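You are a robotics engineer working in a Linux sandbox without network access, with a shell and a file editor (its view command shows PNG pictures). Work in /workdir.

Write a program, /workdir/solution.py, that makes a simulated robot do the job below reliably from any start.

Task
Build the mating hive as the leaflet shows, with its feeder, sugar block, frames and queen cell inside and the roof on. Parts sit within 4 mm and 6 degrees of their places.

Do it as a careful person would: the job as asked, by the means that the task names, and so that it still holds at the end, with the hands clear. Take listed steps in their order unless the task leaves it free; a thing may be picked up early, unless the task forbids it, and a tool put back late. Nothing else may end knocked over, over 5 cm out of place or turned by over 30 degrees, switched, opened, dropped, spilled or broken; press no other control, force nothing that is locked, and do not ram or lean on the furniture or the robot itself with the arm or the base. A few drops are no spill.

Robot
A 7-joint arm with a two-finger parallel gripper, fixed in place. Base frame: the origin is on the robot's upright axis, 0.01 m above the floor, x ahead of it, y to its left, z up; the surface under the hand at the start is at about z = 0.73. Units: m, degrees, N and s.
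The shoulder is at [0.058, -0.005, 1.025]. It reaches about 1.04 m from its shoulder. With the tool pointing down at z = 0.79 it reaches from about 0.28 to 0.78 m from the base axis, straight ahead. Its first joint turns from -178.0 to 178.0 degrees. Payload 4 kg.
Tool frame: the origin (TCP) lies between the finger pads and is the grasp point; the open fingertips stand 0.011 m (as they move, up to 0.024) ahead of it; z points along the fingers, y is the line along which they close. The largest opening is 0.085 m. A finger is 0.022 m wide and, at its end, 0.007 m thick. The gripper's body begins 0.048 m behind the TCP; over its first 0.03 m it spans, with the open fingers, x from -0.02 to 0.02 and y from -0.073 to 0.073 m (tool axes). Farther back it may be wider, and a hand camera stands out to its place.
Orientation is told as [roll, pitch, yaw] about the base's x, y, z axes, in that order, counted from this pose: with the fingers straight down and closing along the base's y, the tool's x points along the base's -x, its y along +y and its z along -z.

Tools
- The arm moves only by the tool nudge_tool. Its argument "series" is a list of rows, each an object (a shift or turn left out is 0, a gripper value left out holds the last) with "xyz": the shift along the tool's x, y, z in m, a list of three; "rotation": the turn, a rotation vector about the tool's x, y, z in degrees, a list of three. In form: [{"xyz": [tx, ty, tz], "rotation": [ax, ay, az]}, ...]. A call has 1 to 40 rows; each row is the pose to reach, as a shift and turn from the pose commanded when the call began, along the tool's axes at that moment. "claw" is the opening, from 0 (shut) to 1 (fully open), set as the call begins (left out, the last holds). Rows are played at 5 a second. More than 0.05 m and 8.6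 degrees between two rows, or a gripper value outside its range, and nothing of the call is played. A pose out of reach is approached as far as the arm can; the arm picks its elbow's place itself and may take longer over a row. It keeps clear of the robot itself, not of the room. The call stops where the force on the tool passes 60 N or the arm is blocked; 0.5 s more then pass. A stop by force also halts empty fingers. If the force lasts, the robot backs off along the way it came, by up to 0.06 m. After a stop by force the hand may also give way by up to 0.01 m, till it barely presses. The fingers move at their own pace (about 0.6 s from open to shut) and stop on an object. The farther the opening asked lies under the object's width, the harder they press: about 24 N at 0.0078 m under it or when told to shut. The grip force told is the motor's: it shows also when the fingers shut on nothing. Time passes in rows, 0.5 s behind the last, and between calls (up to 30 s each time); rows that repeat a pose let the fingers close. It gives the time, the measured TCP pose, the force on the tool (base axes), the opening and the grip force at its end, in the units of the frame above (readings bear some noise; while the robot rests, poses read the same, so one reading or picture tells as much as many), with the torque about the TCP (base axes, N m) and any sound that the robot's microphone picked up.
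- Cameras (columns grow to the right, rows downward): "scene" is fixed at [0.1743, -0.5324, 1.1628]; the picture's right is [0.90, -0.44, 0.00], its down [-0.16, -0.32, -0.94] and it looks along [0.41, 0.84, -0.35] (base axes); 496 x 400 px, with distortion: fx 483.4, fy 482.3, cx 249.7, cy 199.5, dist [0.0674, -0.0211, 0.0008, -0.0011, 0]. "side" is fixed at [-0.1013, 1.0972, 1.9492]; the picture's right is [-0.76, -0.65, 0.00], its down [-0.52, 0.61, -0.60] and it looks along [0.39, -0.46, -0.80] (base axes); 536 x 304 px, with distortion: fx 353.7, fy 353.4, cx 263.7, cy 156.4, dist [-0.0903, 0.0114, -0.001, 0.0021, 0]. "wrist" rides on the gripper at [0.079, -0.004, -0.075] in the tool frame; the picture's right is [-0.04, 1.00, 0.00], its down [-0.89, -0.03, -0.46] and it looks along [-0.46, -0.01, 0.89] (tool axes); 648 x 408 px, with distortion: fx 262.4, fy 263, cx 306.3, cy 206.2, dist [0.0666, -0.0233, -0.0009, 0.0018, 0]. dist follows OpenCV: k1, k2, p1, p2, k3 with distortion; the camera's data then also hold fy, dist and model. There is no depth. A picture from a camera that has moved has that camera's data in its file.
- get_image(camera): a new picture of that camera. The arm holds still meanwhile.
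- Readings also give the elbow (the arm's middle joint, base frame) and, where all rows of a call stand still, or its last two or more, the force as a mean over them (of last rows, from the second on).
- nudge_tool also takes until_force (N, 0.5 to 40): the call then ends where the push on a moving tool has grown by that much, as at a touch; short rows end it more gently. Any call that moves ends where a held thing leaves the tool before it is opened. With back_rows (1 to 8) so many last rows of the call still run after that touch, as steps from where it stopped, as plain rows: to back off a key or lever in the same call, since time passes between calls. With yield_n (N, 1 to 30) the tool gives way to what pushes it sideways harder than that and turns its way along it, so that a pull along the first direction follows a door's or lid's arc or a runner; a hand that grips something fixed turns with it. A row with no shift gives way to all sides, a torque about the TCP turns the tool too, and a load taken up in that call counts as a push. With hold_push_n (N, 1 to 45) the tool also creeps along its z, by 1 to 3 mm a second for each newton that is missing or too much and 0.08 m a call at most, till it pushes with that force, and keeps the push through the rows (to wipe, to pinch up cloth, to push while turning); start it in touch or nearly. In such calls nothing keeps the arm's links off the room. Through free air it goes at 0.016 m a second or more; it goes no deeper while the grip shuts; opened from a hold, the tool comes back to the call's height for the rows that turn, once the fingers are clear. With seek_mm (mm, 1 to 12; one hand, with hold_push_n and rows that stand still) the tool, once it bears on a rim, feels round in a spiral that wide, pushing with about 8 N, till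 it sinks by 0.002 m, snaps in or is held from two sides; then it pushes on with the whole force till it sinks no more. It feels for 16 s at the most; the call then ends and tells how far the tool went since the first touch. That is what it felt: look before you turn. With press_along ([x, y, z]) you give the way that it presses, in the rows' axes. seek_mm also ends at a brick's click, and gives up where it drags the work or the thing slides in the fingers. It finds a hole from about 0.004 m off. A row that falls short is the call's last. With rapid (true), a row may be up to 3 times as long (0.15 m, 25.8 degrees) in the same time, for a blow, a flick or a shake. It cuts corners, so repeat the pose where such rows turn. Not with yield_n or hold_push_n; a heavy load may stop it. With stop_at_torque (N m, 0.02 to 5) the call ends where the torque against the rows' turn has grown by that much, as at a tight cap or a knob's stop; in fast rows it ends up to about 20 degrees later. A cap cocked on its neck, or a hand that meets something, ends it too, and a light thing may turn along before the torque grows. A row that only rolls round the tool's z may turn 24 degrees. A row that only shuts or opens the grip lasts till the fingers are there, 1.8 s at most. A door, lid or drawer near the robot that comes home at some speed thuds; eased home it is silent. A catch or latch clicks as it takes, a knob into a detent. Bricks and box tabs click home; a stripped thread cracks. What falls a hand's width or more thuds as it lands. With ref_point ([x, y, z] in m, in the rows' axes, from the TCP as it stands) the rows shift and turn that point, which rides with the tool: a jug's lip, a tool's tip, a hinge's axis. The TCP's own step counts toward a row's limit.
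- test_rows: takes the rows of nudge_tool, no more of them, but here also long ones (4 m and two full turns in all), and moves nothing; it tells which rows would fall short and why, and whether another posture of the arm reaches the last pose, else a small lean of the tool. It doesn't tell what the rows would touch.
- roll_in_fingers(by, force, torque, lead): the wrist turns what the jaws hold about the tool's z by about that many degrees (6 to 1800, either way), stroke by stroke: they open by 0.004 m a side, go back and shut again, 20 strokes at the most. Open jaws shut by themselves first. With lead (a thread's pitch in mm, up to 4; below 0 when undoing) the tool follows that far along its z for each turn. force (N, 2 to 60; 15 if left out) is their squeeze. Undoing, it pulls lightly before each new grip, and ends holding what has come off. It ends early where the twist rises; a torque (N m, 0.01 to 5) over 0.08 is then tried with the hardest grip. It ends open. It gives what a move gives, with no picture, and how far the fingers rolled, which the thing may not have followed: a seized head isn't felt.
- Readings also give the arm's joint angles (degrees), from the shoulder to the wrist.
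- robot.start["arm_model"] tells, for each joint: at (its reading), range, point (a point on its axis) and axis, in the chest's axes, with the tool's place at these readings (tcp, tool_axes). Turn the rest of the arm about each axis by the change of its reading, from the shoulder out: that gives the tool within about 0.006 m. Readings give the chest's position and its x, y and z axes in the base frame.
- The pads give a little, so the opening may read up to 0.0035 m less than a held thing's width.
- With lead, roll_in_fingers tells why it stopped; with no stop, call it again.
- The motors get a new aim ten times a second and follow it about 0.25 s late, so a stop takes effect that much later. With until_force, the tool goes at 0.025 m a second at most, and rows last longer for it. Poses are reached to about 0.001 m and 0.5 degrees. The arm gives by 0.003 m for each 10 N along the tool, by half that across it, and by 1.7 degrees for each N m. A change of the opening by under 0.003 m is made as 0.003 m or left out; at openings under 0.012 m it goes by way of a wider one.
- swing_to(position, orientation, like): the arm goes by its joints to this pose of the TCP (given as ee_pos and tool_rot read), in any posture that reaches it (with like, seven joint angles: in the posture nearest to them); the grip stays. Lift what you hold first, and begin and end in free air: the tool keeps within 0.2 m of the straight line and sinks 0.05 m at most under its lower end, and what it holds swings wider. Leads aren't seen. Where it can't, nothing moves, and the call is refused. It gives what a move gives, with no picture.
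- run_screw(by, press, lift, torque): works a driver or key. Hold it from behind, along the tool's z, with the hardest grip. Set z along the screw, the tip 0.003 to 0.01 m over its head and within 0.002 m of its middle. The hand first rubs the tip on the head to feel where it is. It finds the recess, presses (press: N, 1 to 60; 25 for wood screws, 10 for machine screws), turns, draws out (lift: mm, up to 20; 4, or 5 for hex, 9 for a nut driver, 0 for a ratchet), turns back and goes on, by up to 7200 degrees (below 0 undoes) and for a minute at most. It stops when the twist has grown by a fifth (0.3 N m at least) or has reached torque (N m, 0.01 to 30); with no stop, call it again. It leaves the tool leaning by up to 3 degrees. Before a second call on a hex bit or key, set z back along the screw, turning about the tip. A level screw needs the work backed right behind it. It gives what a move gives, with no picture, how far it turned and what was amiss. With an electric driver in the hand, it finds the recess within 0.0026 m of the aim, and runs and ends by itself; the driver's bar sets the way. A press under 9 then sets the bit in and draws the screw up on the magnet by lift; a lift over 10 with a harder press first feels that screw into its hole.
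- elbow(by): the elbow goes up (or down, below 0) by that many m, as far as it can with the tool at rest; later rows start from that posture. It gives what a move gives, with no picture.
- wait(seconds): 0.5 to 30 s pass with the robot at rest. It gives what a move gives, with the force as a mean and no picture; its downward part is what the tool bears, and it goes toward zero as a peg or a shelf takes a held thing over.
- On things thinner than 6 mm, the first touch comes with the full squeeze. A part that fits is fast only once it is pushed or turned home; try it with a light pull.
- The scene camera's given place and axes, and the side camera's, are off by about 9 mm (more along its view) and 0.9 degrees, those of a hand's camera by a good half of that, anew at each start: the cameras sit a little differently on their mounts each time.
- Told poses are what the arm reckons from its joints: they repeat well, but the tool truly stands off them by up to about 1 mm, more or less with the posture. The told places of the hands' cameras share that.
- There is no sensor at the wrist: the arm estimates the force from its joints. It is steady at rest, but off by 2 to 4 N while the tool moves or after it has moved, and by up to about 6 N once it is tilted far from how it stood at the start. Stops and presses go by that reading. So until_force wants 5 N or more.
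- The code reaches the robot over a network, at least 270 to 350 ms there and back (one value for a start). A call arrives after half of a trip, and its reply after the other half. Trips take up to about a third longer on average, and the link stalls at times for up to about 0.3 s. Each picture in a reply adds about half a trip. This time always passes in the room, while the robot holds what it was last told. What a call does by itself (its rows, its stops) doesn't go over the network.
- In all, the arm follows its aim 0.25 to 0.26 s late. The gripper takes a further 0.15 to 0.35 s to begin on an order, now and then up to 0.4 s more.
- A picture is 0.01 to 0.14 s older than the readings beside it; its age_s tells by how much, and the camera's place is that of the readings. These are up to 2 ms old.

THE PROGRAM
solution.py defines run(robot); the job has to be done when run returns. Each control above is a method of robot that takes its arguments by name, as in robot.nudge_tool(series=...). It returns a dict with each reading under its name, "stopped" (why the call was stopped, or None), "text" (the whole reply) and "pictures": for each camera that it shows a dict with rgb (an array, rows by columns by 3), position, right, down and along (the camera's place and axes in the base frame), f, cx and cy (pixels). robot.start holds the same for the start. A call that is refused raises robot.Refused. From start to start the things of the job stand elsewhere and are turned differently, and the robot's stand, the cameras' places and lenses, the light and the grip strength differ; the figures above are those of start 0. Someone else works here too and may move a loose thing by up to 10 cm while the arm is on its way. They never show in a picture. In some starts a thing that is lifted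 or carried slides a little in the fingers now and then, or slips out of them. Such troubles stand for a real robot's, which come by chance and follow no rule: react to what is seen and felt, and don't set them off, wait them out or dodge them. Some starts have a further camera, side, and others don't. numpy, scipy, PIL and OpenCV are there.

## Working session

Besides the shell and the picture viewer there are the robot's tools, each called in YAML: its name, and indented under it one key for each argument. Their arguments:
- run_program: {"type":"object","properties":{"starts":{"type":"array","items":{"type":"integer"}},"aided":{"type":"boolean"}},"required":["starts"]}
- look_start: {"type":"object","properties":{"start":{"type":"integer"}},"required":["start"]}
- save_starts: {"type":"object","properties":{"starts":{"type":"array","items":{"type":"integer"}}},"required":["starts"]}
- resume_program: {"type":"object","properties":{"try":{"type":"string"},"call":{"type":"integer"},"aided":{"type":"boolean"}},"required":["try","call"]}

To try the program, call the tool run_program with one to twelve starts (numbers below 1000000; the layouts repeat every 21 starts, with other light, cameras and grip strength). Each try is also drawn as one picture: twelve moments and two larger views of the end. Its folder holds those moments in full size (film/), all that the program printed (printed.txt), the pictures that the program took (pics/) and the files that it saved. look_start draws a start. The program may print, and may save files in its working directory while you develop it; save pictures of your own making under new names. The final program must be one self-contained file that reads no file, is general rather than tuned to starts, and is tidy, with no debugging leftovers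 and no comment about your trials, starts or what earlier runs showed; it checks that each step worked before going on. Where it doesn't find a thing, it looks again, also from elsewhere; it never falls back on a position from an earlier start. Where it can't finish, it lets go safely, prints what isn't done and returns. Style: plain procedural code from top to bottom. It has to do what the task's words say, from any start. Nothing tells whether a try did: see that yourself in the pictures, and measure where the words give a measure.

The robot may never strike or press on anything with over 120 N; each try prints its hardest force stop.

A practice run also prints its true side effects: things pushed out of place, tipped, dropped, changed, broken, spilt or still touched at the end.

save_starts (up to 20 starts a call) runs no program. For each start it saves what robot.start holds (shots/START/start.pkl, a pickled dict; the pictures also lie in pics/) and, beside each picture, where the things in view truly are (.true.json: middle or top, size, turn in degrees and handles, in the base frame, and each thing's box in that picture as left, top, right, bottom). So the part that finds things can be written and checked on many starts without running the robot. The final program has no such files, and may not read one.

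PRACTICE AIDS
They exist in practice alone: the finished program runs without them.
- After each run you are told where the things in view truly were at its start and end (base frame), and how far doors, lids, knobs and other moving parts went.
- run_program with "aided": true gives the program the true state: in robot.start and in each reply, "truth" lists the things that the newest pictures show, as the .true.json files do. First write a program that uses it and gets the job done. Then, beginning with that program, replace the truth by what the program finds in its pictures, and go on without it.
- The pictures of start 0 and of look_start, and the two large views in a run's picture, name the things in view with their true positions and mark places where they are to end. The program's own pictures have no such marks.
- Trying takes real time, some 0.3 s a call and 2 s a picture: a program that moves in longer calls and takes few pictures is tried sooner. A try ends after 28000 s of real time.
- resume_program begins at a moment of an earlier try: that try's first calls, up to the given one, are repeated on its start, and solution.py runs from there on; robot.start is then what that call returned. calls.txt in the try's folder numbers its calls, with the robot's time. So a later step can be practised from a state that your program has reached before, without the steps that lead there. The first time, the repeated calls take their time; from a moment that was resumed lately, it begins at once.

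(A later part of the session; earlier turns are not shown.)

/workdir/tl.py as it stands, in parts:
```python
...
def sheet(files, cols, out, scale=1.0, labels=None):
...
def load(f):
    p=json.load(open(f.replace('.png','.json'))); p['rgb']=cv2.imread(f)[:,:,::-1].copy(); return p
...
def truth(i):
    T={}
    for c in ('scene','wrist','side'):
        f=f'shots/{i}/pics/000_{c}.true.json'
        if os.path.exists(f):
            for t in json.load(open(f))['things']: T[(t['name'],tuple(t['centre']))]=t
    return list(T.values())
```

View /workdir/v/a.png

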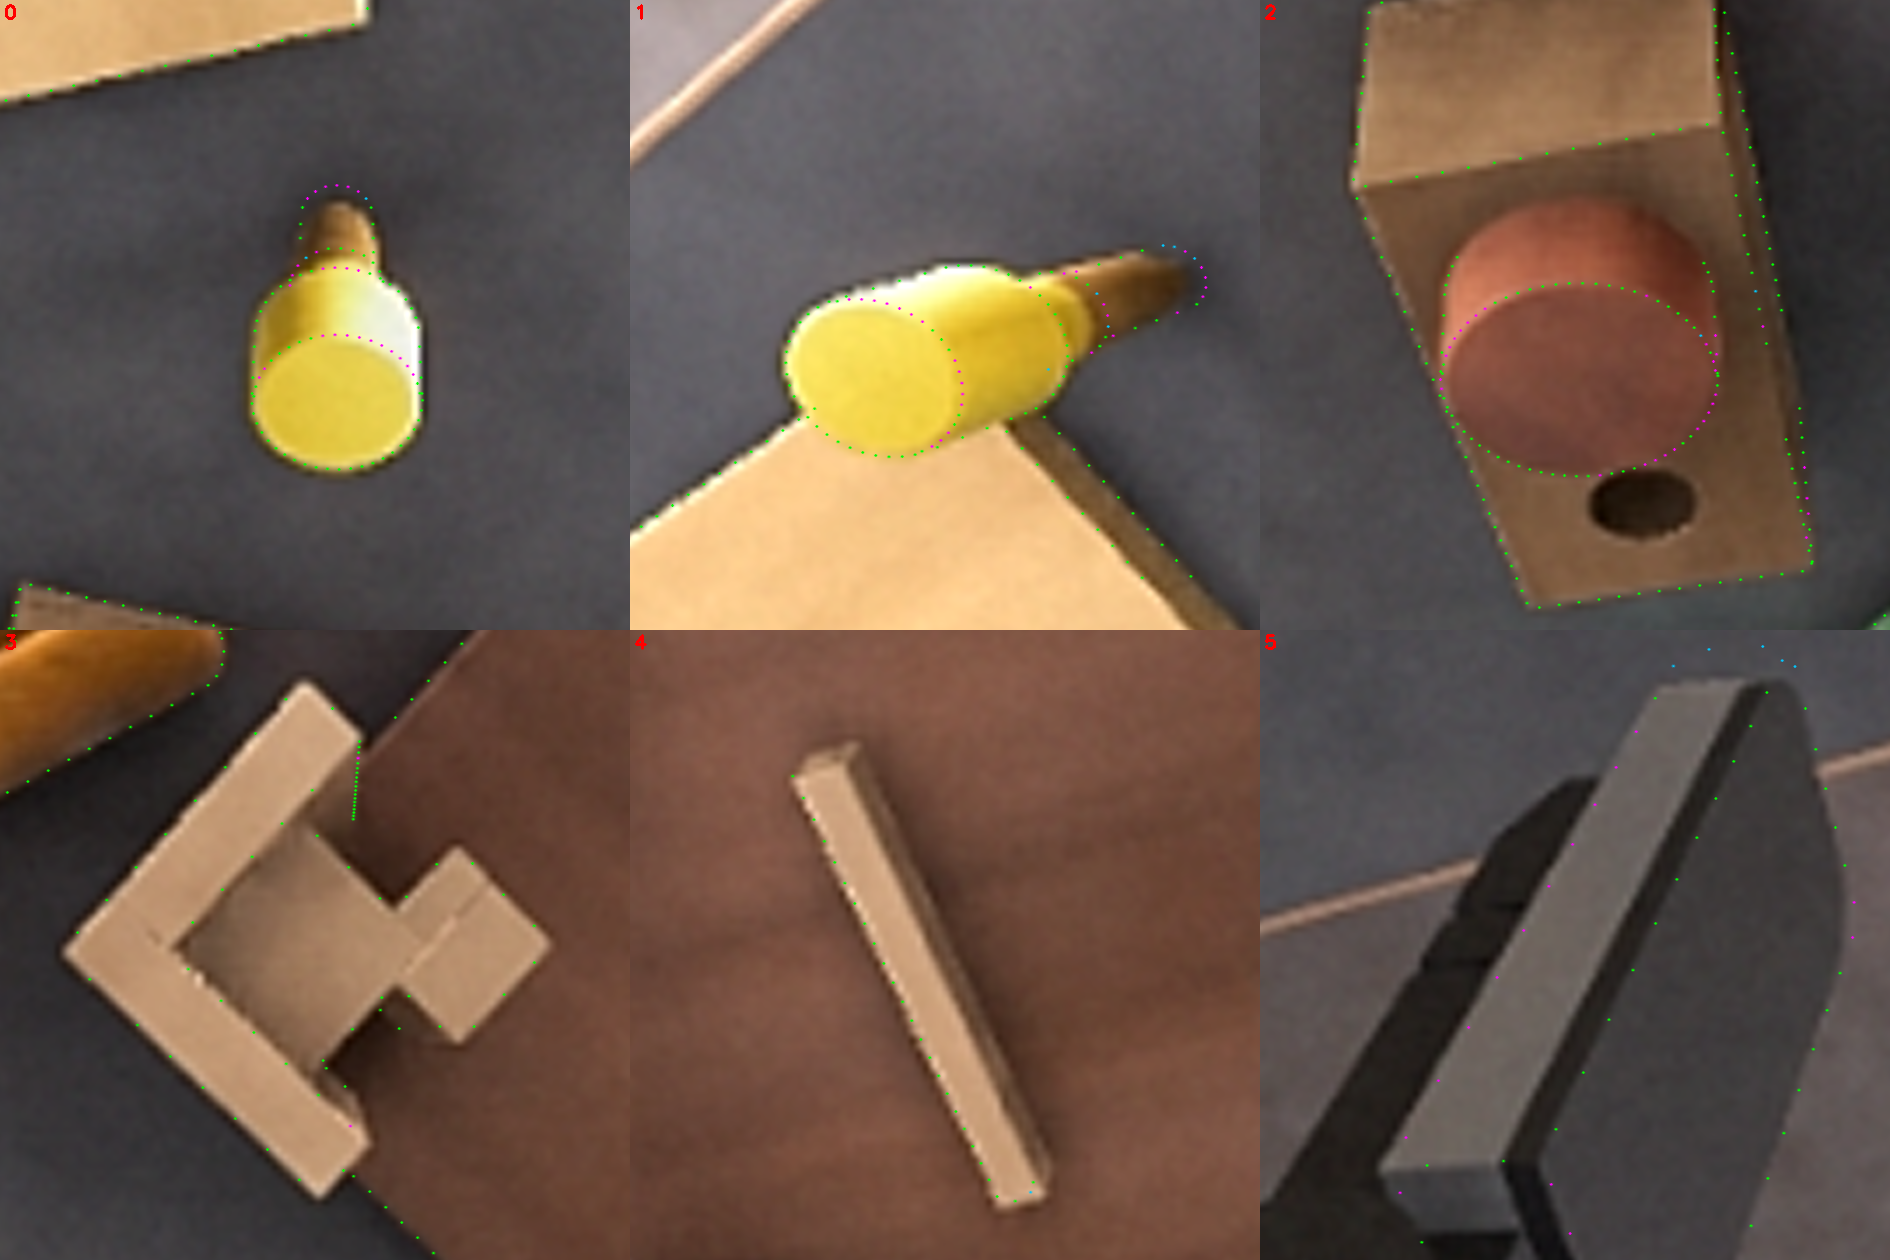

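```bash
cd /workdir; ls; ls src runs; cat src/a_geom.py; cat tl.py; cat kin.py
```

```text
f1.pkl
f2.pkl
f3.pkl
fit0.py
fit1.py
fit2.py
kin.py
lib0.py
pics
rect.py
runs
shots
solution.py
src
start0
t.py
tl.py
v
runs:
003_start6
004_start6
005_start8

src:
a_geom.py
import itertools

import cv2
import numpy as np
from scipy.spatial.transform import Rotation

MM = 0.001
UP = np.array([0.0, 0.0, 1.0])
FINGERS_DOWN = np.diag([-1.0, 1.0, -1.0])


# ---------------------------------------------------------------- poses (4 x 4 matrices)

def pose(position=(0, 0, 0), axes=np.eye(3)):
    T = np.eye(4)
    T[:3, :3], T[:3, 3] = axes, position
    return T


def spin(vector):
    return cv2.Rodrigues(np.array(vector, float))[0]


def turn_of(axes):
    return Rotation.from_matrix(axes[:3, :3]).as_rotvec()


def upright(position, yaw):
    return pose(position, spin([0, 0, yaw]))


def yaw_of(T):
    return np.arctan2(T[1, 0] - T[0, 1], T[0, 0] + T[1, 1])


def inv(T):
    return pose(-T[:3, :3].T @ T[:3, 3], T[:3, :3].T)


def put(T, points):
    return points @ T[:3, :3].T + T[:3, 3]


def shifted(T, by):
    return pose(T[:3, 3] + by, T[:3, :3])


def nudged(T, step):
    """T shifted by step[:3] and turned about its own origin by step[3:], in its parent's axes."""
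    return pose(T[:3, 3] + step[:3], spin(step[3:]) @ T[:3, :3])


def gap(A, B):
    """The step that nudges A onto B."""
    return np.r_[B[:3, 3] - A[:3, 3], turn_of(B[:3, :3] @ A[:3, :3].T)]


def unit(v):
    return v / np.maximum(np.linalg.norm(v, axis=-1, keepdims=True), 1e-12)


def dot(a, b):
    return np.sum(a * b, -1)
import cv2, numpy as np, pickle, json, glob, os, sys
def sheet(files, cols, out, scale=1.0, labels=None):
    ims=[cv2.imread(f) if isinstance(f,str) else f for f in files]
    ims=[cv2.resize(i,None,fx=scale,fy=scale,interpolation=cv2.INTER_CUBIC) for i in ims]
    h=max(i.shape[0] for i in ims); w=max(i.shape[1] for i in ims)
    rows=(len(ims)+cols-1)//cols
    S=np.zeros((rows*h,cols*w,3),np.uint8)
    for k,i in enumerate(ims):
        r,c=divmod(k,cols); S[r*h:r*h+i.shape[0],c*w:c*w+i.shape[1]]=i
        cv2.putText(S,str(labels[k] if labels else k),(c*w+4,r*h+18),0,0.6,(0,0,255),2)
    cv2.imwrite(out,S)
def cam_R(p):
    R=np.array([p['right'],p['down'],p['along']],float)
    U,_,V=np.linalg.svd(R); return U@V
def proj(p,X):
    X=np.atleast_2d(X); c=(X-np.array(p['position']))@cam_R(p).T
    x=c[:,0]/c[:,2]; y=c[:,1]/c[:,2]; k1,k2,p1,p2,k3=p['dist']; r=x*x+y*y
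    g=1+k1*r+k2*r*r+k3*r**3
    return np.c_[p['f']*(x*g+2*p1*x*y+p2*(r+2*x*x))+p['cx'], p['fy']*(y*g+p1*(r+2*y*y)+2*p2*x*y)+p['cy']]
def ray(p,uv):
    K=np.array([[p['f'],0,p['cx']],[0,p['fy'],p['cy']],[0,0,1]])
    n=cv2.undistortPointsIter(np.array(uv,float).reshape(-1,1,2),K,np.array(p['dist'],float),None,None,(3,50,1e-9)).reshape(-1,2)
    return np.c_[n,np.ones(len(n))]@cam_R(p)
def onz(p,uv,z):
    d=ray(p,uv); o=np.array(p['position']); return o+d*((z-o[2])/d[:,2])[:,None]
def load(f):
    p=json.load(open(f.replace('.png','.json'))); p['rgb']=cv2.imread(f)[:,:,::-1].copy(); return p
def start(i): return pickle.load(open(f'shots/{i}/start.pkl','rb'))
def truth(i):
    T={}
    for c in ('scene','wrist','side'):
        f=f'shots/{i}/pics/000_{c}.true.json'
        if os.path.exists(f):
            for t in json.load(open(f))['things']: T[(t['name'],tuple(t['centre']))]=t
    return list(T.values())
import numpy as np
from scipy.spatial.transform import Rotation as Rot
def rodr(a,t):
    K=np.array([[0,-a[2],a[1]],[a[2],0,-a[0]],[-a[1],a[0],0]])
    return np.eye(3)+np.sin(t)*K+(1-np.cos(t))*K@K
class Arm:
    def __init__(s,st):
        m=st['arm_model']; s.at=np.radians(m['at']); s.lim=np.radians(m['range'])
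        C=np.array(st['chest axes']).T; o=np.array(st['chest position'])
        s.P=np.array(m['point'])@C.T+o; s.A=np.array(m['axis'])@C.T; s.A/=np.linalg.norm(s.A,axis=1)[:,None]
        s.t=C@np.array(m['tcp'])+o; s.R=C@np.array(m['tool_axes']).T
    def fk(s,q):
        R=np.eye(3); t=np.zeros(3); P=[];A=[]
        for i in range(7):
            P.append(R@s.P[i]+t); A.append(R@s.A[i])
            r=rodr(s.A[i],q[i]-s.at[i]); t=t+R@(s.P[i]-r@s.P[i]); R=R@r
        return R@s.t+t,R@s.R,np.array(P),np.array(A)
    def ik(s,p,R,q,it=60):
        q=np.array(q,float)
        for k in range(it):
            t,Rt,P,A=s.fk(q)
            e=np.r_[p-t,0.3*Rot.from_matrix(R@Rt.T).as_rotvec()]
            J=np.r_[np.cross(A,t-P).T,0.3*A.T]
            if np.linalg.norm(e)<2e-4 and k>8: return q
            Ji=J.T@np.linalg.inv(J@J.T+1e-4*np.eye(6))
            g=np.zeros(7); g[2]=-0.3*q[2] if k<it-20 else 0
            d=Ji@e+(np.eye(7)-Ji@J)@g
            q=np.clip(q+d*min(1,0.4/np.abs(d).max()),s.lim[:,0],s.lim[:,1])
        return None
```

```bash
cd /workdir; cat fit0.py; cat fit1.py; cat lib0.py
```

```text
exec(open('/workdir/src/a_geom.py').read())
import pickle, json
# solid: x0,x1,y0,y1,z0,z1, corner radius, rim radius, sign
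def B(x0,x1,y0,y1,z0,z1,rv=0,re=0,s=1): return [min(x0,x1),max(x0,x1),min(y0,y1),max(y0,y1),z0,z1,rv,re,s]
def C(x,y,z0,z1,rv=0,re=0,s=1): return B(-x,x,-y,y,z0,z1,rv,re,s)
def Cy(r,z0,z1,re=0,s=1,x=0): return B(x-r,x+r,-r,r,z0,z1,r,re,s)
D0=dict(fx0=-150,fx1=118,fy=73,fz=12,ox=115.5,oy=70.5,lx=109.5,ly=64.5,ex=88,ey=43,gx=96,gy=51,ix=98.8,iy=53.8,pz=112,lz=122,r0=46.5,r1=53.5,ry=37,rz=20,b0=-148,b1=-118,by=41,
 wl=95.5,wt=4.5,wh=100,nz=87.5,n0=-75.5,n1=-40.5,n2=-5.5,n3=26.5,nw=9.7,nw3=6.7,el=50.5,et=4.5,eh=100,
 bt=9,bl=64.5,b_z=78,fh=87.5,st=6,s0=46,s1=53,xt=6,xs=2.5,x0=45,x1=53,
 dx=23.5,dy=42.5,dz=58,dr=4,dw=2.5,ux=18.5,uy=36,uz=72,ur=3,
 cx=109,cy=64,cz=6,hx=25,hy=7,hz=22,h1=-58,h2=71,hr1=7.3,hr2=13,
 q0=10.5,qz0=28,qz=42,q1=6.5,qz1=16,q2=4.5,gr=17,gz0=6,gz=20,
 Rx=124.5,Ry=79.5,Rz=43,Hx=37,Hy=9,Hz=65,Hr=3,
 tx=122,ty=125,tz=8,rl=40,rl2=70,rh=30,rw=6,g1=6,g2=7.5,g3=4,px=42,py=22,pz_=34,
 rF=0.5,rP=0.3,rW=0.7,rE=0.7,rB=0.5,rC=0.5,rR=0.5,rT=0.5,rq=0.9,rg=0.9,rd=0.9,Rm=2,ax=11,ay0=42.6,ay1=49,az0=-26.5,az1=11)
def solids(k,d):
    globals().update({'_'+a:b for a,b in d.items()})
    if k=='floor':
        S=[B(_fx0,_fx1,-_fy,_fy,0,_fz,_rF,_rF),B(_r0,_r1,-_ry,_ry,_fz,_rz),B(_b0,_b1,-_by,_by,_fz,_fz+0.2)]
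        for a in(1,-1):
            for b in(1,-1):
                S+=[B(a*_lx,a*_ox,b*_ey,b*_oy,_fz,_lz,_rP,_rP),B(a*_ex,a*_lx,b*_ly,b*_oy,_fz,_lz,_rP,_rP),B(a*_gx,a*_lx,b*_gy,b*_ly,_fz,_pz,_rP,_rP),B(a*_ex,a*_ix,b*_ey,b*_iy,_fz,_pz,_rP,_rP)]
        return S
    if k=='side':
        e=[-_wl,_n0-_nw,_n0+_nw,_n1-_nw,_n1+_nw,_n2-_nw,_n2+_nw,_n3-_nw3,_n3+_nw3,_wl]
        return [C(_wl,_wt,0,_nz,_rW,_rW)]+[B(e[i],e[i+1],-_wt,_wt,_nz,_wh,_rW,_rW) for i in range(0,10,2)]
    if k=='end': return [C(_et,_el,0,_eh,_rE,_rE)]
    if k=='frame': return [C(_bt,_bl,_b_z,_fh,_rB,_rB),B(-_st,_st,_s0,_s1,0,_b_z),B(-_st,_st,-_s0,-_s1,0,_b_z),C(3,_s0,0,_b_z)]
    if k=='excl': return [C(_xt,_bl,_b_z,_fh,_rB,_rB),C(_xs,_x1,0,_b_z)]
    if k=='feeder': return [C(_dx,_dy,0,_dz,_dr,_rd),C(_dx-_dw,_dy-_dw,3,_dz,2,0,-1)]
    if k=='sugar': return [C(_ux,_uy,0,_uz,_ur,_ur)]
    if k=='cover': return [C(_cx,_cy,0,_cz,_rC,_rC),C(_hx,_hy,_cz,_hz,1.5,1.5),Cy(_hr1,0,_cz,0,-1,_h1),Cy(_hr2,0,_cz,0,-1,_h2)]
    if k=='cell': return [Cy(_q0,_qz0,_qz,_rq),Cy(_q1,_qz1,_qz0),Cy(_q2,0,_qz1)]
    if k=='bung': return [Cy(_gr,_gz0,_gz,_rg),Cy(12,0,_gz0)]
    if k=='roof': return [C(_Rx,_Ry,0,_Rz,_rR,_rR),C(_Hx,_Hy,_Rz,_Hz,_Hr,_Hr)]
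    if k=='plug': return [C(_px,_py,0,_pz_)]
    if k=='stand':
        S=[C(_tx,_ty,0,_tz,_rT,_rT)]
        for x,g in ((100,_g2),(60,_g3),(20,_g2),(-20,_g1),(-60,_g2),(-100,_g1)):
            for s in(1,-1): S.append(B(x+s*g,x+s*(g+_rw),-50-_rl,-50+_rl,_tz,_rh))
        for y in (60,105):
            for s in(1,-1): S.append(B(-_rl2,_rl2,y+s*_g1,y+s*(_g1+_rw),_tz,_rh))
        return S
    if k=='pads': return [B(-_ax,_ax,s*_ay0,s*_ay1,_az0,_az1) for s in(1,-1)]
def raw_edges(S,ref,step=3.0):
    out=[]
    for s,r in zip(S,ref):
        c=np.array([s[0]+s[1],s[2]+s[3],s[4]+s[5]])/2; h=np.array([s[1]-s[0],s[3]-s[2],s[5]-s[4]])/2; hr=np.array([r[1]-r[0],r[3]-r[2],r[5]-r[4]])/2
        rv,re,sg=s[6:]; I=np.eye(3)
        for ax in range(3):
            if sg<0 and ax==2: continue
            i,j=[q for q in range(3) if q!=ax]
            cut=re if ax==2 else rv; cr=r[7] if ax==2 else r[6]
            n=int(2*(hr[ax]-cr)/step)
            for t in (np.arange(n)+0.5)/max(n,1)*2-1:
                for a in(1,-1):
                    for b in(1,-1):
                        if sg<0 and b<0: continue
                        out.append(np.r_[c+I[ax]*t*(h[ax]-cut)+a*h[i]*I[i]+b*h[j]*I[j],I[ax],sg*a*I[i],b*I[j],rv if ax==2 else re,sg])
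        n=int(r[6]*np.pi/2/1.5)
        if n>1:
            for t in (np.arange(4*n)+0.5)/n*np.pi/2:
                a=np.array([np.cos(t),np.sin(t),0])
                for b in((1,-1) if sg>0 else (1,)):
                    out.append(np.r_[c+np.sign(a)*(h-rv)+a*rv+b*h[2]*I[2],-a[1],a[0],0,sg*a,b*I[2],re,sg])
    return np.array(out)
def inside(S,P):
    S=np.array(S); S=S[S[:,8]>0]; c=(S[:,0:6:2]+S[:,1:6:2])/2; h=(S[:,1:6:2]-S[:,0:6:2])/2
    q=np.abs(P[:,None]-c)-h; r=S[:,6]*(S[:,6]>1.9)
    return ((q<1e-6).all(-1)&(np.linalg.norm(np.maximum(q[...,:2]+r[:,None],0),axis=-1)<=r+1e-6)).any(1)
def shape(k,d):
    S=solids(k,d); E=raw_edges(S,S); P,a,b,r=E[:,:3],E[:,6:9],E[:,9:12],E[:,12:13]
    Q=P-r*(a+b)*0.5*(E[:,5:6]==1)
    Q=P
    f={(i,j):inside(S,Q+0.1*(i*a+j*b)) for i in(1,-1) for j in(1,-1)}
    convex=~f[1,1]&~f[1,-1]&~f[-1,1]|(E[:,13]<0)
    concave=f[1,1]&f[-1,1]&~f[1,-1]&(E[:,13]>0)
    return dict(S=S,keep=convex|concave,concave=concave[convex|concave],k=k)
def edges(sh,d):
    E=raw_edges(solids(sh['k'],d),sh['S'])[sh['keep']]; c=sh['concave']; E[c,9:12]*=-1; E[c,12]=0
    E[:,:3]*=MM; E[:,12]*=MM
    return E
def project(v,Xc):
    x=Xc[:,0]/Xc[:,2]; y=Xc[:,1]/Xc[:,2]; k1,k2,p1,p2,k3=v['dist']; r=x*x+y*y; g=1+k1*r+k2*r*r
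    return np.c_[v['f']*(x*g+2*p1*x*y+p2*(r+2*x*x))+v['cx'], v['fy']*(y*g+p1*(r+2*y*y)+2*p2*x*y)+v['cy']]
def seen_point(E,eye):
    P,D,a,b,r=E[:,:3],E[:,3:6],E[:,6:9],E[:,9:12],E[:,12:13]
    core=P-r*(a+b); v=unit(eye-core); fa,fb=dot(a,v),dot(b,v); sil=fa*fb<0
    n=unit(np.cross(D,v)); n*=np.sign(dot(n,a+b))[:,None]; s=r/np.linalg.norm(eye-core,axis=1,keepdims=True)
    n=np.where(sil[:,None],n*np.sqrt(1-s*s)+v*s,unit(a+b))
    return core+r*n,fa,fb,n
def blocked(S,eye,P):
    S=np.array(S); S=S[S[:,8]>0]; k=np.c_[S[:,6]*0.3,S[:,6]*0.3,0*S[:,6]]+S[:,7:8]*0.3
    lo=(S[:,0:6:2]+k)*MM; hi=(S[:,1:6:2]-k)*MM; d=eye-P; d=np.where(np.abs(d)<1e-9,1e-9,d)
    t0=(lo-P[:,None])/d[:,None]; t1=(hi-P[:,None])/d[:,None]
    a=np.minimum(t0,t1).max(-1); b=np.maximum(t0,t1).min(-1)
    return ((a<b)&(b>0)&(a<1)).any(1)
GRIP=[B(-13,13,s*41,s*53,-28,13) for s in(1,-1)]+[B(-22,22,s*34,s*76,-100,-20) for s in(1,-1)]+[B(-22,22,-76,76,-100,-40),B(-42,42,-45,45,-150,-62)]
def probe(img,uv,n,R):
    s=np.arange(-R-1,R+1.01,0.5); t=np.c_[-n[:,1],n[:,0]]; prof=0
    for k in(-1.2,0,1.2):
        g=(uv+k*t)[:,None]+s[None,:,None]*n[:,None]
        prof=prof+cv2.remap(img,g[...,0].astype(np.float32),g[...,1].astype(np.float32),cv2.INTER_CUBIC,borderMode=cv2.BORDER_REPLICATE)/3
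    G=np.linalg.norm(prof[:,2:]-prof[:,:-2],axis=-1); s=s[1:-1]
    pk=(G[:,1:-1]>=G[:,:-2])&(G[:,1:-1]>G[:,2:]); sc=pk*G[:,1:-1]**0.5*np.exp(-0.5*(s[1:-1]/R)**2*2)
    k=sc.argmax(1)+1; i=np.arange(len(k)); a,b,c=G[i,k-1],G[i,k],G[i,k+1]
    return s[k]+0.25*(a-c)/np.minimum(a-2*b+c,-1e-6),b*(sc.max(1)>0)
def match(v,cam,things,t,R,tool):
    from scipy.spatial import cKDTree
    E=t['E']; T=t['T'] if t['k']!='pads' else tool; eye=put(inv(T),cam[:3,3]); P,fa,fb,nn=seen_point(E,eye); M=inv(cam)@T
    Xc=put(M,P); ok=(np.maximum(fa,fb)>0)&(Xc[:,2]>0.02)&(np.abs(Xc[:,0])<1.9*Xc[:,2])&(np.abs(Xc[:,1])<1.3*Xc[:,2])
    ok&=~t['sh']['concave']|(np.minimum(fa,fb)>0)
    i=np.flatnonzero(ok); uv=project(v,Xc[i]); h,w=v['img'].shape[:2]; m=(uv>R+2).all(1)&(uv<[w-R-3,h-R-3]).all(1); i=i[m]; uv=uv[m]
    W=put(T,P[i]+nn[i]*3e-4); vis=np.ones(len(i),bool)
    for o in things:
        if o['k']=='pads': 
            if t['k']!='pads': vis&=~blocked(GRIP,put(inv(tool),cam[:3,3]),put(inv(tool),W))
        elif t['k']!='pads': I=inv(o['T']); vis&=~blocked(o['sh']['S'],put(I,cam[:3,3]),put(I,W))
    i=i[vis]; uv=uv[vis]
    if len(i)<3: return None
    tg=project(v,put(M,P[i]+E[i,3:6]*1e-3))-uv; ln=np.linalg.norm(tg,axis=1); tg=unit(tg); n=np.c_[-tg[:,1],tg[:,0]]
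    pr=cKDTree(uv).query_pairs(6,output_type='ndarray'); good=ln>0.15
    if len(pr):
        a,b=pr.T; dn=np.abs(dot(uv[a]-uv[b],n[a])); bad=(np.abs(dot(n[a],n[b]))>0.9)&(dn>0.25)&(dn<3)&(np.linalg.norm(E[i[a],3:6]-E[i[b],3:6],axis=1)<1e-3)
        good[a[bad]]=False; good[b[bad]]=False
    sil=(fa*fb<0)[i]; good&=sil|(E[i,12]<0.0018)
    i,uv,n,sil,ln=i[good],uv[good],n[good],sil[good],ln[good]
    if len(i)<3: return None
    off,mag=probe(v['img'],uv,n,R)
    return dict(i=i,uv=uv,n=n,off=off,mag=mag,w=np.clip((mag-3)/15,0,1)*np.where(sil,1,0.5)*np.minimum(1,ln*1.5))
exec(open('/workdir/fit0.py').read())
import sys, tl
np.set_printoptions(precision=2,suppress=True,linewidth=170)
def getviews(L,gam=1.0):
    V=[]; HE=None
    for l in L:
        w=dict(l['w']); cam=pose(w['position'],tl.cam_R(w).T); w['told']=cam; w['img']=((w['rgb']/255.)**gam*255).astype(np.float32); w['dev']=np.zeros(6); V.append(w)
    H=[inv(pose(l['p'],l['R']))@v['told'] for l,v in zip(L,V)]
    HE=pose(np.mean([h[:3,3] for h in H],0),Rotation.from_matrix([h[:3,:3] for h in H]).mean().as_matrix())
    for v in V: v['tool']=v['told']@inv(HE)
    return V,HE
KIND={'hive floor':'floor','notched hive wall':'side','entrance wall':'end','end wall':'end','comb frame':'frame','queen excluder':'excl','hive feeder':'feeder','sugar block':'sugar','inner cover':'cover','queen cell':'cell','feed hole bung':'bung','hive roof':'roof','plug block':'plug'}
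def getthings(T):
    th=[]; zt=T[0]['foot_top_z'][0]
    for t in T:
        if t['name'] not in KIND: continue
        k=KIND[t['name']]; P=upright(np.r_[t['centre'][:2],t['foot_top_z'][0]],np.radians(t['yaw']))
        if k=='floor': P=P@pose([0.016,0,0])
        th.append(dict(k=k,T=P,lift=round(t['foot_top_z'][0]-zt,3)))
    F=[t['T'] for t in th if t['k']=='frame']; u=unit(F[2][:3,3]-F[0][:3,3])
    th.append(dict(k='stand',T=upright(np.r_[F[1][:2,3],zt],np.arctan2(u[1],u[0]))@pose([-0.02,0.05,0]),lift=0))
    th.append(dict(k='pads',T=np.eye(4),lift=0))
    return th,zt
def solve(V,HE,th,zt,d,free,Rs,intr=False,devs=(0.0006,0.001)):
    names=list(free); nd=len(names); nt=len(th); nv=len(V); N=6+1+4+nd+6*nt+6*nv; dI=np.zeros(4)
    for R in Rs:
        for t in th:
            t['sh']=shape(t['k'],d); t['E']=edges(t['sh'],d)
        dE={}
        for t in th:
            if t['k'] in dE: continue
            dE[t['k']]=[]
            for j,nm in enumerate(names):
                d2=dict(d); d2[nm]+=0.01
                if solids(t['k'],d2)!=t['sh']['S']: dE[t['k']].append((j,edges(t['sh'],d2)))
        A=np.zeros((N,N)); b=np.zeros(N); res={}
        for iv,v in enumerate(V):
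            tool=nudged(v['tool'],v['dev']); cam=tool@HE; v['m']=[]
            for it,t in enumerate(th):
                m=match(v,cam,th,t,R,tool)
                if m is None: continue
                v['m'].append((t,m))
                T=t['T'] if t['k']!='pads' else tool; eye=put(inv(T),cam[:3,3]); P=seen_point(t['E'][m['i']],eye)[0]; X=put(T,P); Xc=put(inv(cam),X)
                gc=np.stack([dot(project(v,Xc+e*1e-5)-m['uv'],m['n'])/1e-5 for e in np.eye(3)],1); g=gc@cam[:3,:3].T
                J=np.zeros((len(X),N)); Rt=tool[:3,:3]
                J[:,0:3]=-g@Rt; J[:,3:6]=-np.cross(X-cam[:3,3],g)@Rt
                J[:,7]=dot(m['uv']-[v['cx'],v['cy']],m['n']); J[:,8:10]=m['n']; J[:,10]=J[:,7]*(Xc[:,0]**2+Xc[:,1]**2)/Xc[:,2]**2
                for j,E2 in dE[t['k']]: J[:,11+j]=dot((seen_point(E2[m['i']],eye)[0]-P)@T[:3,:3].T,g)/0.01
                if t['k']!='pads':
                    o=11+nd+6*it; J[:,o:o+3]=g; J[:,o+3:o+6]=np.cross(X-T[:3,3],g)
                    o=11+nd+6*nt+6*iv; J[:,o:o+3]=-g; J[:,o+3:o+6]=-np.cross(X-tool[:3,3],g)
                w=m['w']/(1+(m['off']/(R*0.25))**2)**2*(1 if t['k']!='pads' else PADW)*(Xc[:,2]<0.45)
                A+=J.T@(J*w[:,None]); b+=J.T@(w*m['off']); res.setdefault(t['k'],[]).append(m['off'][m['w']>0.4])
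        def prior(idx,val,sig,co=1):
            r=np.zeros(N); r[idx]=co; A[:]+=np.outer(r,r)/sig**2; b[:]+=r*val/sig**2
        for j in range(4): prior(7+j,0,[0.01,2,2,0.01][j] if intr else 1e-7)
        for j in range(6): prior(j,0,0.02)
        prior(6,0,0.01)
        for j,nm in enumerate(names): prior(11+j,0,0.5)
        for it,t in enumerate(th):
            o=11+nd+6*it; rv=turn_of(t['T'][:3,:3]@upright([0,0,0],yaw_of(t['T']))[:3,:3].T)
            prior([o+2,6],zt+t['lift']-t['T'][2,3],1e-5 if t['k']!='pads' else 1e3,(1,-1))
            for j in(3,4): prior(o+j,-rv[j-3],1e-5)
            for j in(0,1,5): prior(o+j,0,0.01)
        for iv,v in enumerate(V):
            o=11+nd+6*nt+6*iv
            for j in range(6): prior(o+j,-v['dev'][j],devs[j//3]*(0.3 if R>3 else 1))
        x=np.linalg.solve(A,b); sd=np.sqrt(np.diag(np.linalg.inv(A)))
        HE=nudged(HE,x[:6]); zt+=x[6]; dI+=x[7:11]
        for j,nm in enumerate(names): d[nm]+=x[11+j]
        for it,t in enumerate(th): t['T']=nudged(t['T'],x[11+nd+6*it:][:6])
        for iv,v in enumerate(V):
            v['dev']+=x[11+nd+6*nt+6*iv:][:6]; v['f']*=1+x[7]; v['fy']*=1+x[7]; v['cx']+=x[8]; v['cy']+=x[9]; v['dist']=v['dist']+[x[10],0,0,0,0]
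        print(R,'HE',HE[:3,3]*1e3,'zt %.4f'%zt,dI*[100,1,1,100],{k:round(float(np.median(np.abs(np.concatenate(r)))),2) for k,r in res.items()},flush=True)
    print(' '.join('%s=%.2f(%.2f)'%(nm,d[nm],sd[11+j]) for j,nm in enumerate(names)))
    return HE,zt
def draw(v,s=2,crop=None):
    I=cv2.resize(np.clip(v['rgb'][:,:,::-1]*1.2,0,255).astype(np.uint8),None,fx=s,fy=s,interpolation=cv2.INTER_CUBIC)
    for t,m in v['m']:
        for uv,o,w in zip(m['uv'],m['off'],m['w']):
            cv2.circle(I,tuple(((uv+0.5)*s*8-4).astype(int)),6,(0,255,0) if abs(o)<0.6 and w>0.1 else (255,0,255) if w>0.1 else (255,200,0),-1,cv2.LINE_AA,3)
    return I
PADW=0
if __name__=='__main__':
    V,HE=getviews(pickle.load(open('runs/005_start8/log.pkl','rb'))); print(HE[:3,3]*1e3)
    th,zt=getthings(tl.truth(8)); d=dict(D0)
    HE,zt=solve(V,HE,th,zt,d,[],[8,6,4,3])
    free=[k for k in D0 if k not in ('ax','ay0','ay1','az0','az1','dr','ur','Hr')]
    HE,zt=solve(V,HE,th,zt,d,free,[3,3,3,2,2,2,1.5,1.5])
    pickle.dump((V,HE,th,zt,d),open('f1.pkl','wb'))
    tl.sheet([draw(V[k],1.5) for k in (1,8,12,25,19,30)],2,'v/a.png')
import numpy as np, cv2, pickle, json
from scipy.spatial.transform import Rotation as Rot
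R0=np.diag([-1.,1,-1])
S={}
def rmat(rpy): return Rot.from_euler('xyz',rpy,degrees=True).as_matrix()@R0
def note(r):
    S['p']=np.array(r['ee_pos']); S['R']=rmat(r['tool_rot']); S['r']=r; return r
def move(robot,p,R,step=0.04,astep=8,**kw):
    p0,Ra=S['p'],S['R']
    d=Ra.T@(np.array(p)-p0); rv=Rot.from_matrix(Ra.T@R).as_rotvec(degrees=True)
    n=int(max(1,np.ceil(np.linalg.norm(d)/step),np.ceil(np.linalg.norm(rv)/astep)))
    rows=[{'xyz':(d*k/n).tolist(),'rotation':(rv*k/n).tolist()} for k in range(1,n+1)]
    r=note(robot.nudge_tool(series=rows,**kw))
    print('move',np.round(p,4),'->',r['ee_pos'],r['tool_rot'],r['stopped'],r['wrist_force'],list(r.get('pictures',{})), r['t'])
    return r
def campose(c,look,hdir):
    "tool pose that puts wrist camera at c looking along look; hdir: picture's down"
    a=np.array(look,float); a/=np.linalg.norm(a)
    d=np.array(hdir,float); d-=a*(a@d); d/=np.linalg.norm(d)
    Rc=np.array([np.cross(d,a),d,a]).T
    R=Rc@S['Rtc'].T
    return np.array(c)-R@S['ptc'],R
def init(robot):
    note(robot.start); w=robot.start['pictures']['wrist']
    Rc=np.array([w['right'],w['down'],w['along']]).T
    U,_,V=np.linalg.svd(Rc); Rc=U@V
    S['Rtc']=S['R'].T@Rc; S['ptc']=S['R'].T@(w['position']-S['p'])
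def ikbest(p,R):
    arm=S['arm']; az=np.arctan2(p[1],p[0]-0.06); best=None
    for j7 in (-2.5,-1,1,2.5):
        q=arm.ik(np.array(p),R,[az,0.7,0,1.3,0,1.1,j7])
        if q is None: continue
        m=np.minimum(q-arm.lim[:,0],arm.lim[:,1]-q).min()
        if m<0.06: continue
        c=abs(q[2])+abs(q[4])*0.3
        if best is None or c<best[0]: best=(c,q)
    return None if best is None else best[1]
def rpy(R): return Rot.from_matrix(R@R0).as_euler('xyz',degrees=True).tolist()
def swing(robot,p,R):
    q=ikbest(p,R)
    if q is None: print('no ik',p); return False
    try: r=note(robot.swing_to(position=list(map(float,p)),orientation=rpy(R),like=np.degrees(q).tolist()))
    except robot.Refused as e: print('refused',e); return False
    print('swing',np.round(p,4),np.round(rpy(R),1),np.round(np.degrees(q)),'->',r['ee_pos'],r['tool_rot'],r['joint angles'],r['stopped'],r['t'])
    return True
def viewpose(T,d,az,el,up=12):
    "camera at distance d from T, at azimuth az, el degrees from vertical; target 'up' degrees above the picture's middle"
    az,el,up=np.radians([az,el,up]); h=np.array([np.cos(az),np.sin(az),0]); z=np.array([0,0,1.])
    c=np.array(T)+d*(h*np.sin(el)+z*np.cos(el)); e=el+up
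    return campose(c,-(h*np.sin(e)+z*np.cos(e)),-h*np.cos(e)+z*np.sin(e))
```

View /workdir/start0/pics/000_scene.png

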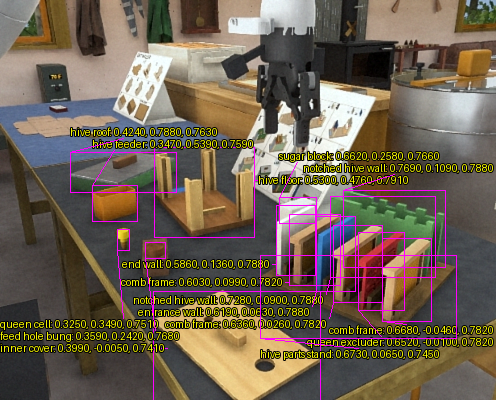

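```bash
cd /workdir; ls -t v | head -40; cat shots/0/pics/000_scene.true.json | head -c 2500; echo; python -c "
import pickle,numpy as np
V,HE,th,zt,d=pickle.load(open('f3.pkl','rb'))
print({k:round(float(v),2) for k,v in d.items()})"; cat t.py | head -60
```

```text
a.png
c.png
b.png
{"time_s": 0.0, "things": [{"name": "hive floor", "centre": [0.53, 0.476, 0.791], "size": [0.268, 0.146, 0.122], "yaw": -89.0, "tilt": 0, "foot_top_z": [0.73, 0.852], "box": [154, 147, 254, 237]}, {"name": "notched hive wall", "centre": [0.728, 0.09, 0.788], "size": [0.191, 0.009, 0.1], "yaw": 114.0, "tilt": 0, "foot_top_z": [0.738, 0.838], "box": [330, 196, 435, 277]}, {"name": "notched hive wall", "centre": [0.769, 0.109, 0.788], "size": [0.191, 0.009, 0.1], "yaw": 114.0, "tilt": 0, "foot_top_z": [0.738, 0.838], "box": [343, 190, 445, 267]}, {"name": "entrance wall", "centre": [0.619, 0.063, 0.788], "size": [0.009, 0.101, 0.1], "yaw": 114.0, "tilt": 0, "foot_top_z": [0.738, 0.838], "box": [316, 216, 355, 291]}, {"name": "end wall", "centre": [0.586, 0.136, 0.788], "size": [0.009, 0.101, 0.1], "yaw": 114.0, "tilt": 0, "foot_top_z": [0.738, 0.838], "box": [276, 205, 315, 275]}, {"name": "comb frame", "centre": [0.603, 0.099, 0.782], "size": [0.018, 0.129, 0.088], "yaw": 114.0, "tilt": 0, "foot_top_z": [0.738, 0.826], "box": [289, 214, 340, 285]}, {"name": "comb frame", "centre": [0.636, 0.026, 0.782], "size": [0.018, 0.129, 0.088], "yaw": 114.0, "tilt": 0, "foot_top_z": [0.738, 0.826], "box": [333, 225, 382, 302]}, {"name": "comb frame", "centre": [0.668, -0.046, 0.782], "size": [0.018, 0.129, 0.088], "yaw": 114.0, "tilt": 0, "foot_top_z": [0.738, 0.826], "box": [382, 238, 431, 321]}, {"name": "queen excluder", "centre": [0.652, -0.01, 0.782], "size": [0.012, 0.129, 0.088], "yaw": 114.0, "tilt":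 0, "foot_top_z": [0.738, 0.826], "box": [358, 232, 404, 310]}, {"name": "hive feeder", "centre": [0.347, 0.539, 0.759], "size": [0.047, 0.085, 0.058], "yaw": -75.0, "tilt": 0, "foot_top_z": [0.73, 0.788], "box": [92, 185, 137, 221]}, {"name": "sugar block", "centre": [0.662, 0.258, 0.766], "size": [0.037, 0.072, 0.072], "yaw": 103.0, "tilt": 0, "foot_top_z": [0.73, 0.802], "box": [279, 197, 316, 223]}, {"name": "inner cover", "centre": [0.399, -0.005, 0.741], "size": [0.218, 0.128, 0.022], "yaw": -77.0, "tilt": 0, "foot_top_z": [0.73, 0.752], "box": [153, 291, 320, 401]}, {"name": "queen cell", "centre": [0.325, 0.349, 0.751], "size": [0.021, 0.021, 0.042], "yaw": -125.0, "tilt": 0, "foot_top_z": [0.73, 0.772], "box": [117, 229, 129, 250]}, {"name": "feed hole bung", "centre": [0.359, 0.242, 0.768], "size": [0.034, 0.034, 0.02], "yaw": 13.0, "tilt": 0, "foot_top_z": [0.758, 0.778], "box": [145, 242, 165, 258]}, {"name": "hive roof", "centre": [0.424, 0.788, 0.763],
{'fx0': -149.5, 'fx1': 118.02, 'fy': 72.92, 'fz': 16.19, 'ox': 115.88, 'oy': 70.98, 'lx': 109.97, 'ly': 65.11, 'ex': 88.82, 'ey': 43.95, 'gx': 95.76, 'gy': 50.91, 'ix': 99.71, 'iy': 54.79, 'pz': 115.97, 'lz': 122.0, 'r0': 46.64, 'r1': 51.39, 'ry': 35.92, 'rz': 22.38, 'b0': -148.09, 'b1': -117.54, 'by': 40.07, 'wl': 95.23, 'wt': 4.79, 'wh': 100.0, 'nz': 89.94, 'n0': -74.75, 'n1': -38.79, 'n2': -3.01, 'n3': 27.97, 'nw': 9.66, 'nw3': 6.58, 'el': 50.31, 'et': 4.61, 'eh': 100.0, 'bt': 9.1, 'bl': 64.46, 'b_z': 77.88, 'fh': 87.6, 'st': 6.29, 's0': 47.76, 's1': 53.49, 'xt': 6.18, 'xs': 2.2, 'x0': 45.0, 'x1': 53.28, 'dx': 23.58, 'dy': 42.65, 'dz': 58.0, 'dr': 5.16, 'dw': 2.91, 'ux': 18.56, 'uy': 36.09, 'uz': 72.0, 'ur': 4.5, 'cx': 109.11, 'cy': 64.06, 'cz': 6.0, 'hx': 25.07, 'hy': 6.77, 'hz': 22.0, 'h1': -57.17, 'h2':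 71.83, 'hr1': 7.18, 'hr2': 13.12, 'q0': 10.51, 'qz0': 27.54, 'qz': 42.0, 'q1': 6.19, 'qz1': 17.16, 'q2': 4.99, 'gr': 16.87, 'gz0': 5.59, 'gz': 20.0, 'Rx': 124.18, 'Ry': 79.37, 'Rz': 41.0, 'Hx': 39.1, 'Hy': 9.46, 'Hz': 65.0, 'Hr': 2.51, 'tx': 122.31, 'ty': 124.92, 'tz': 8.0, 'rl': 39.98, 'rl2': 70.08, 'rh': 29.42, 'rw': 6.5, 'g1': 5.91, 'g2': 7.43, 'g3': 3.27, 'px': 41.8, 'py': 21.85, 'pz_': 34.0, 'ax': 11.0, 'ay0': 42.6, 'ay1': 49.0, 'az0': -26.5, 'az1': 11.0, 'rF': 1.73, 'rP': 0.27, 'rW': 1.38, 'rE': 0.91, 'rB': 1.14, 'rC': 0.44, 'rR': 2.11, 'rT': 1.01, 'rq': 0.76, 'rg': 0.83, 'rd': 2.36, 'Rm': 2.0}
from fit1 import *
V,HE,th,zt,d=pickle.load(open('f3.pkl','rb'))
def cr(k,x,y,s=45,z=7):
    I=draw(V[k],z); return cv2.copyMakeBorder(I,s*z,s*z,s*z,s*z,0)[y*z:(y+2*s)*z,x*z:(x+2*s)*z]
tl.sheet([cr(23,335,160),cr(5,65,245),cr(24,335,155),cr(5,335,145),cr(1,280,150),cr(8,215,290)],3,'v/a.png')
```

```bash
cd /workdir; cat > lay.py <<'E'
import tl, cv2, numpy as np, sys
ims=[]
col={'hive floor':(40,90,160),'notched hive wall':(0,180,0),'entrance wall':(255,100,0),'end wall':(255,255,255),'comb frame':(120,200,230),'queen excluder':(0,0,255),'hive feeder':(0,140,255),'sugar block':(220,220,220),'inner cover':(150,200,255),'queen cell':(0,255,255),'feed hole bung':(60,60,200),'hive roof':(120,160,120)}
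S=270
def px(p): return (int(S*0.9-p[1]*S*0.9+10),int(S*1.0-p[0]*S*0.9+10))
for i in range(21):
    I=np.full((int(S*1.35),int(S*1.9),3),40,np.uint8)
    T={}
    for j in (i,i+21):
        try:
            for t in tl.truth(j): T[(t['name'],round(t['centre'][0],2),round(t['centre'][1],2))]=t
        except Exception as e: pass
    for t in T.values():
        c=np.array(t['centre'][:2]); a=np.radians(t.get('yaw',0)); R=np.array([[np.cos(a),-np.sin(a)],[np.sin(a),np.cos(a)]]); h=np.array(t['size'][:2])/2
        P=[c+R@(h*s) for s in ((1,1),(1,-1),(-1,-1),(-1,1))]
        cv2.polylines(I,[np.array([px(p) for p in P])],True,col.get(t['name'],(128,128,128)),1,cv2.LINE_AA)
        if t['name']=='hive floor': cv2.line(I,px(c),px(c-R[:,0]*0.13),(255,100,0),2)
    cv2.circle(I,px((0.06,0)),4,(0,0,255),-1); cv2.circle(I,px((0.06,0)),int(0.7*S*0.9),(0,0,120),1)
    ims.append(I)
tl.sheet(ims[:12],3,'v/lay1.png'); tl.sheet(ims[12:],3,'v/lay2.png',labels=list(range(12,21)))
E
python lay.py
```

```text
(no output)
```

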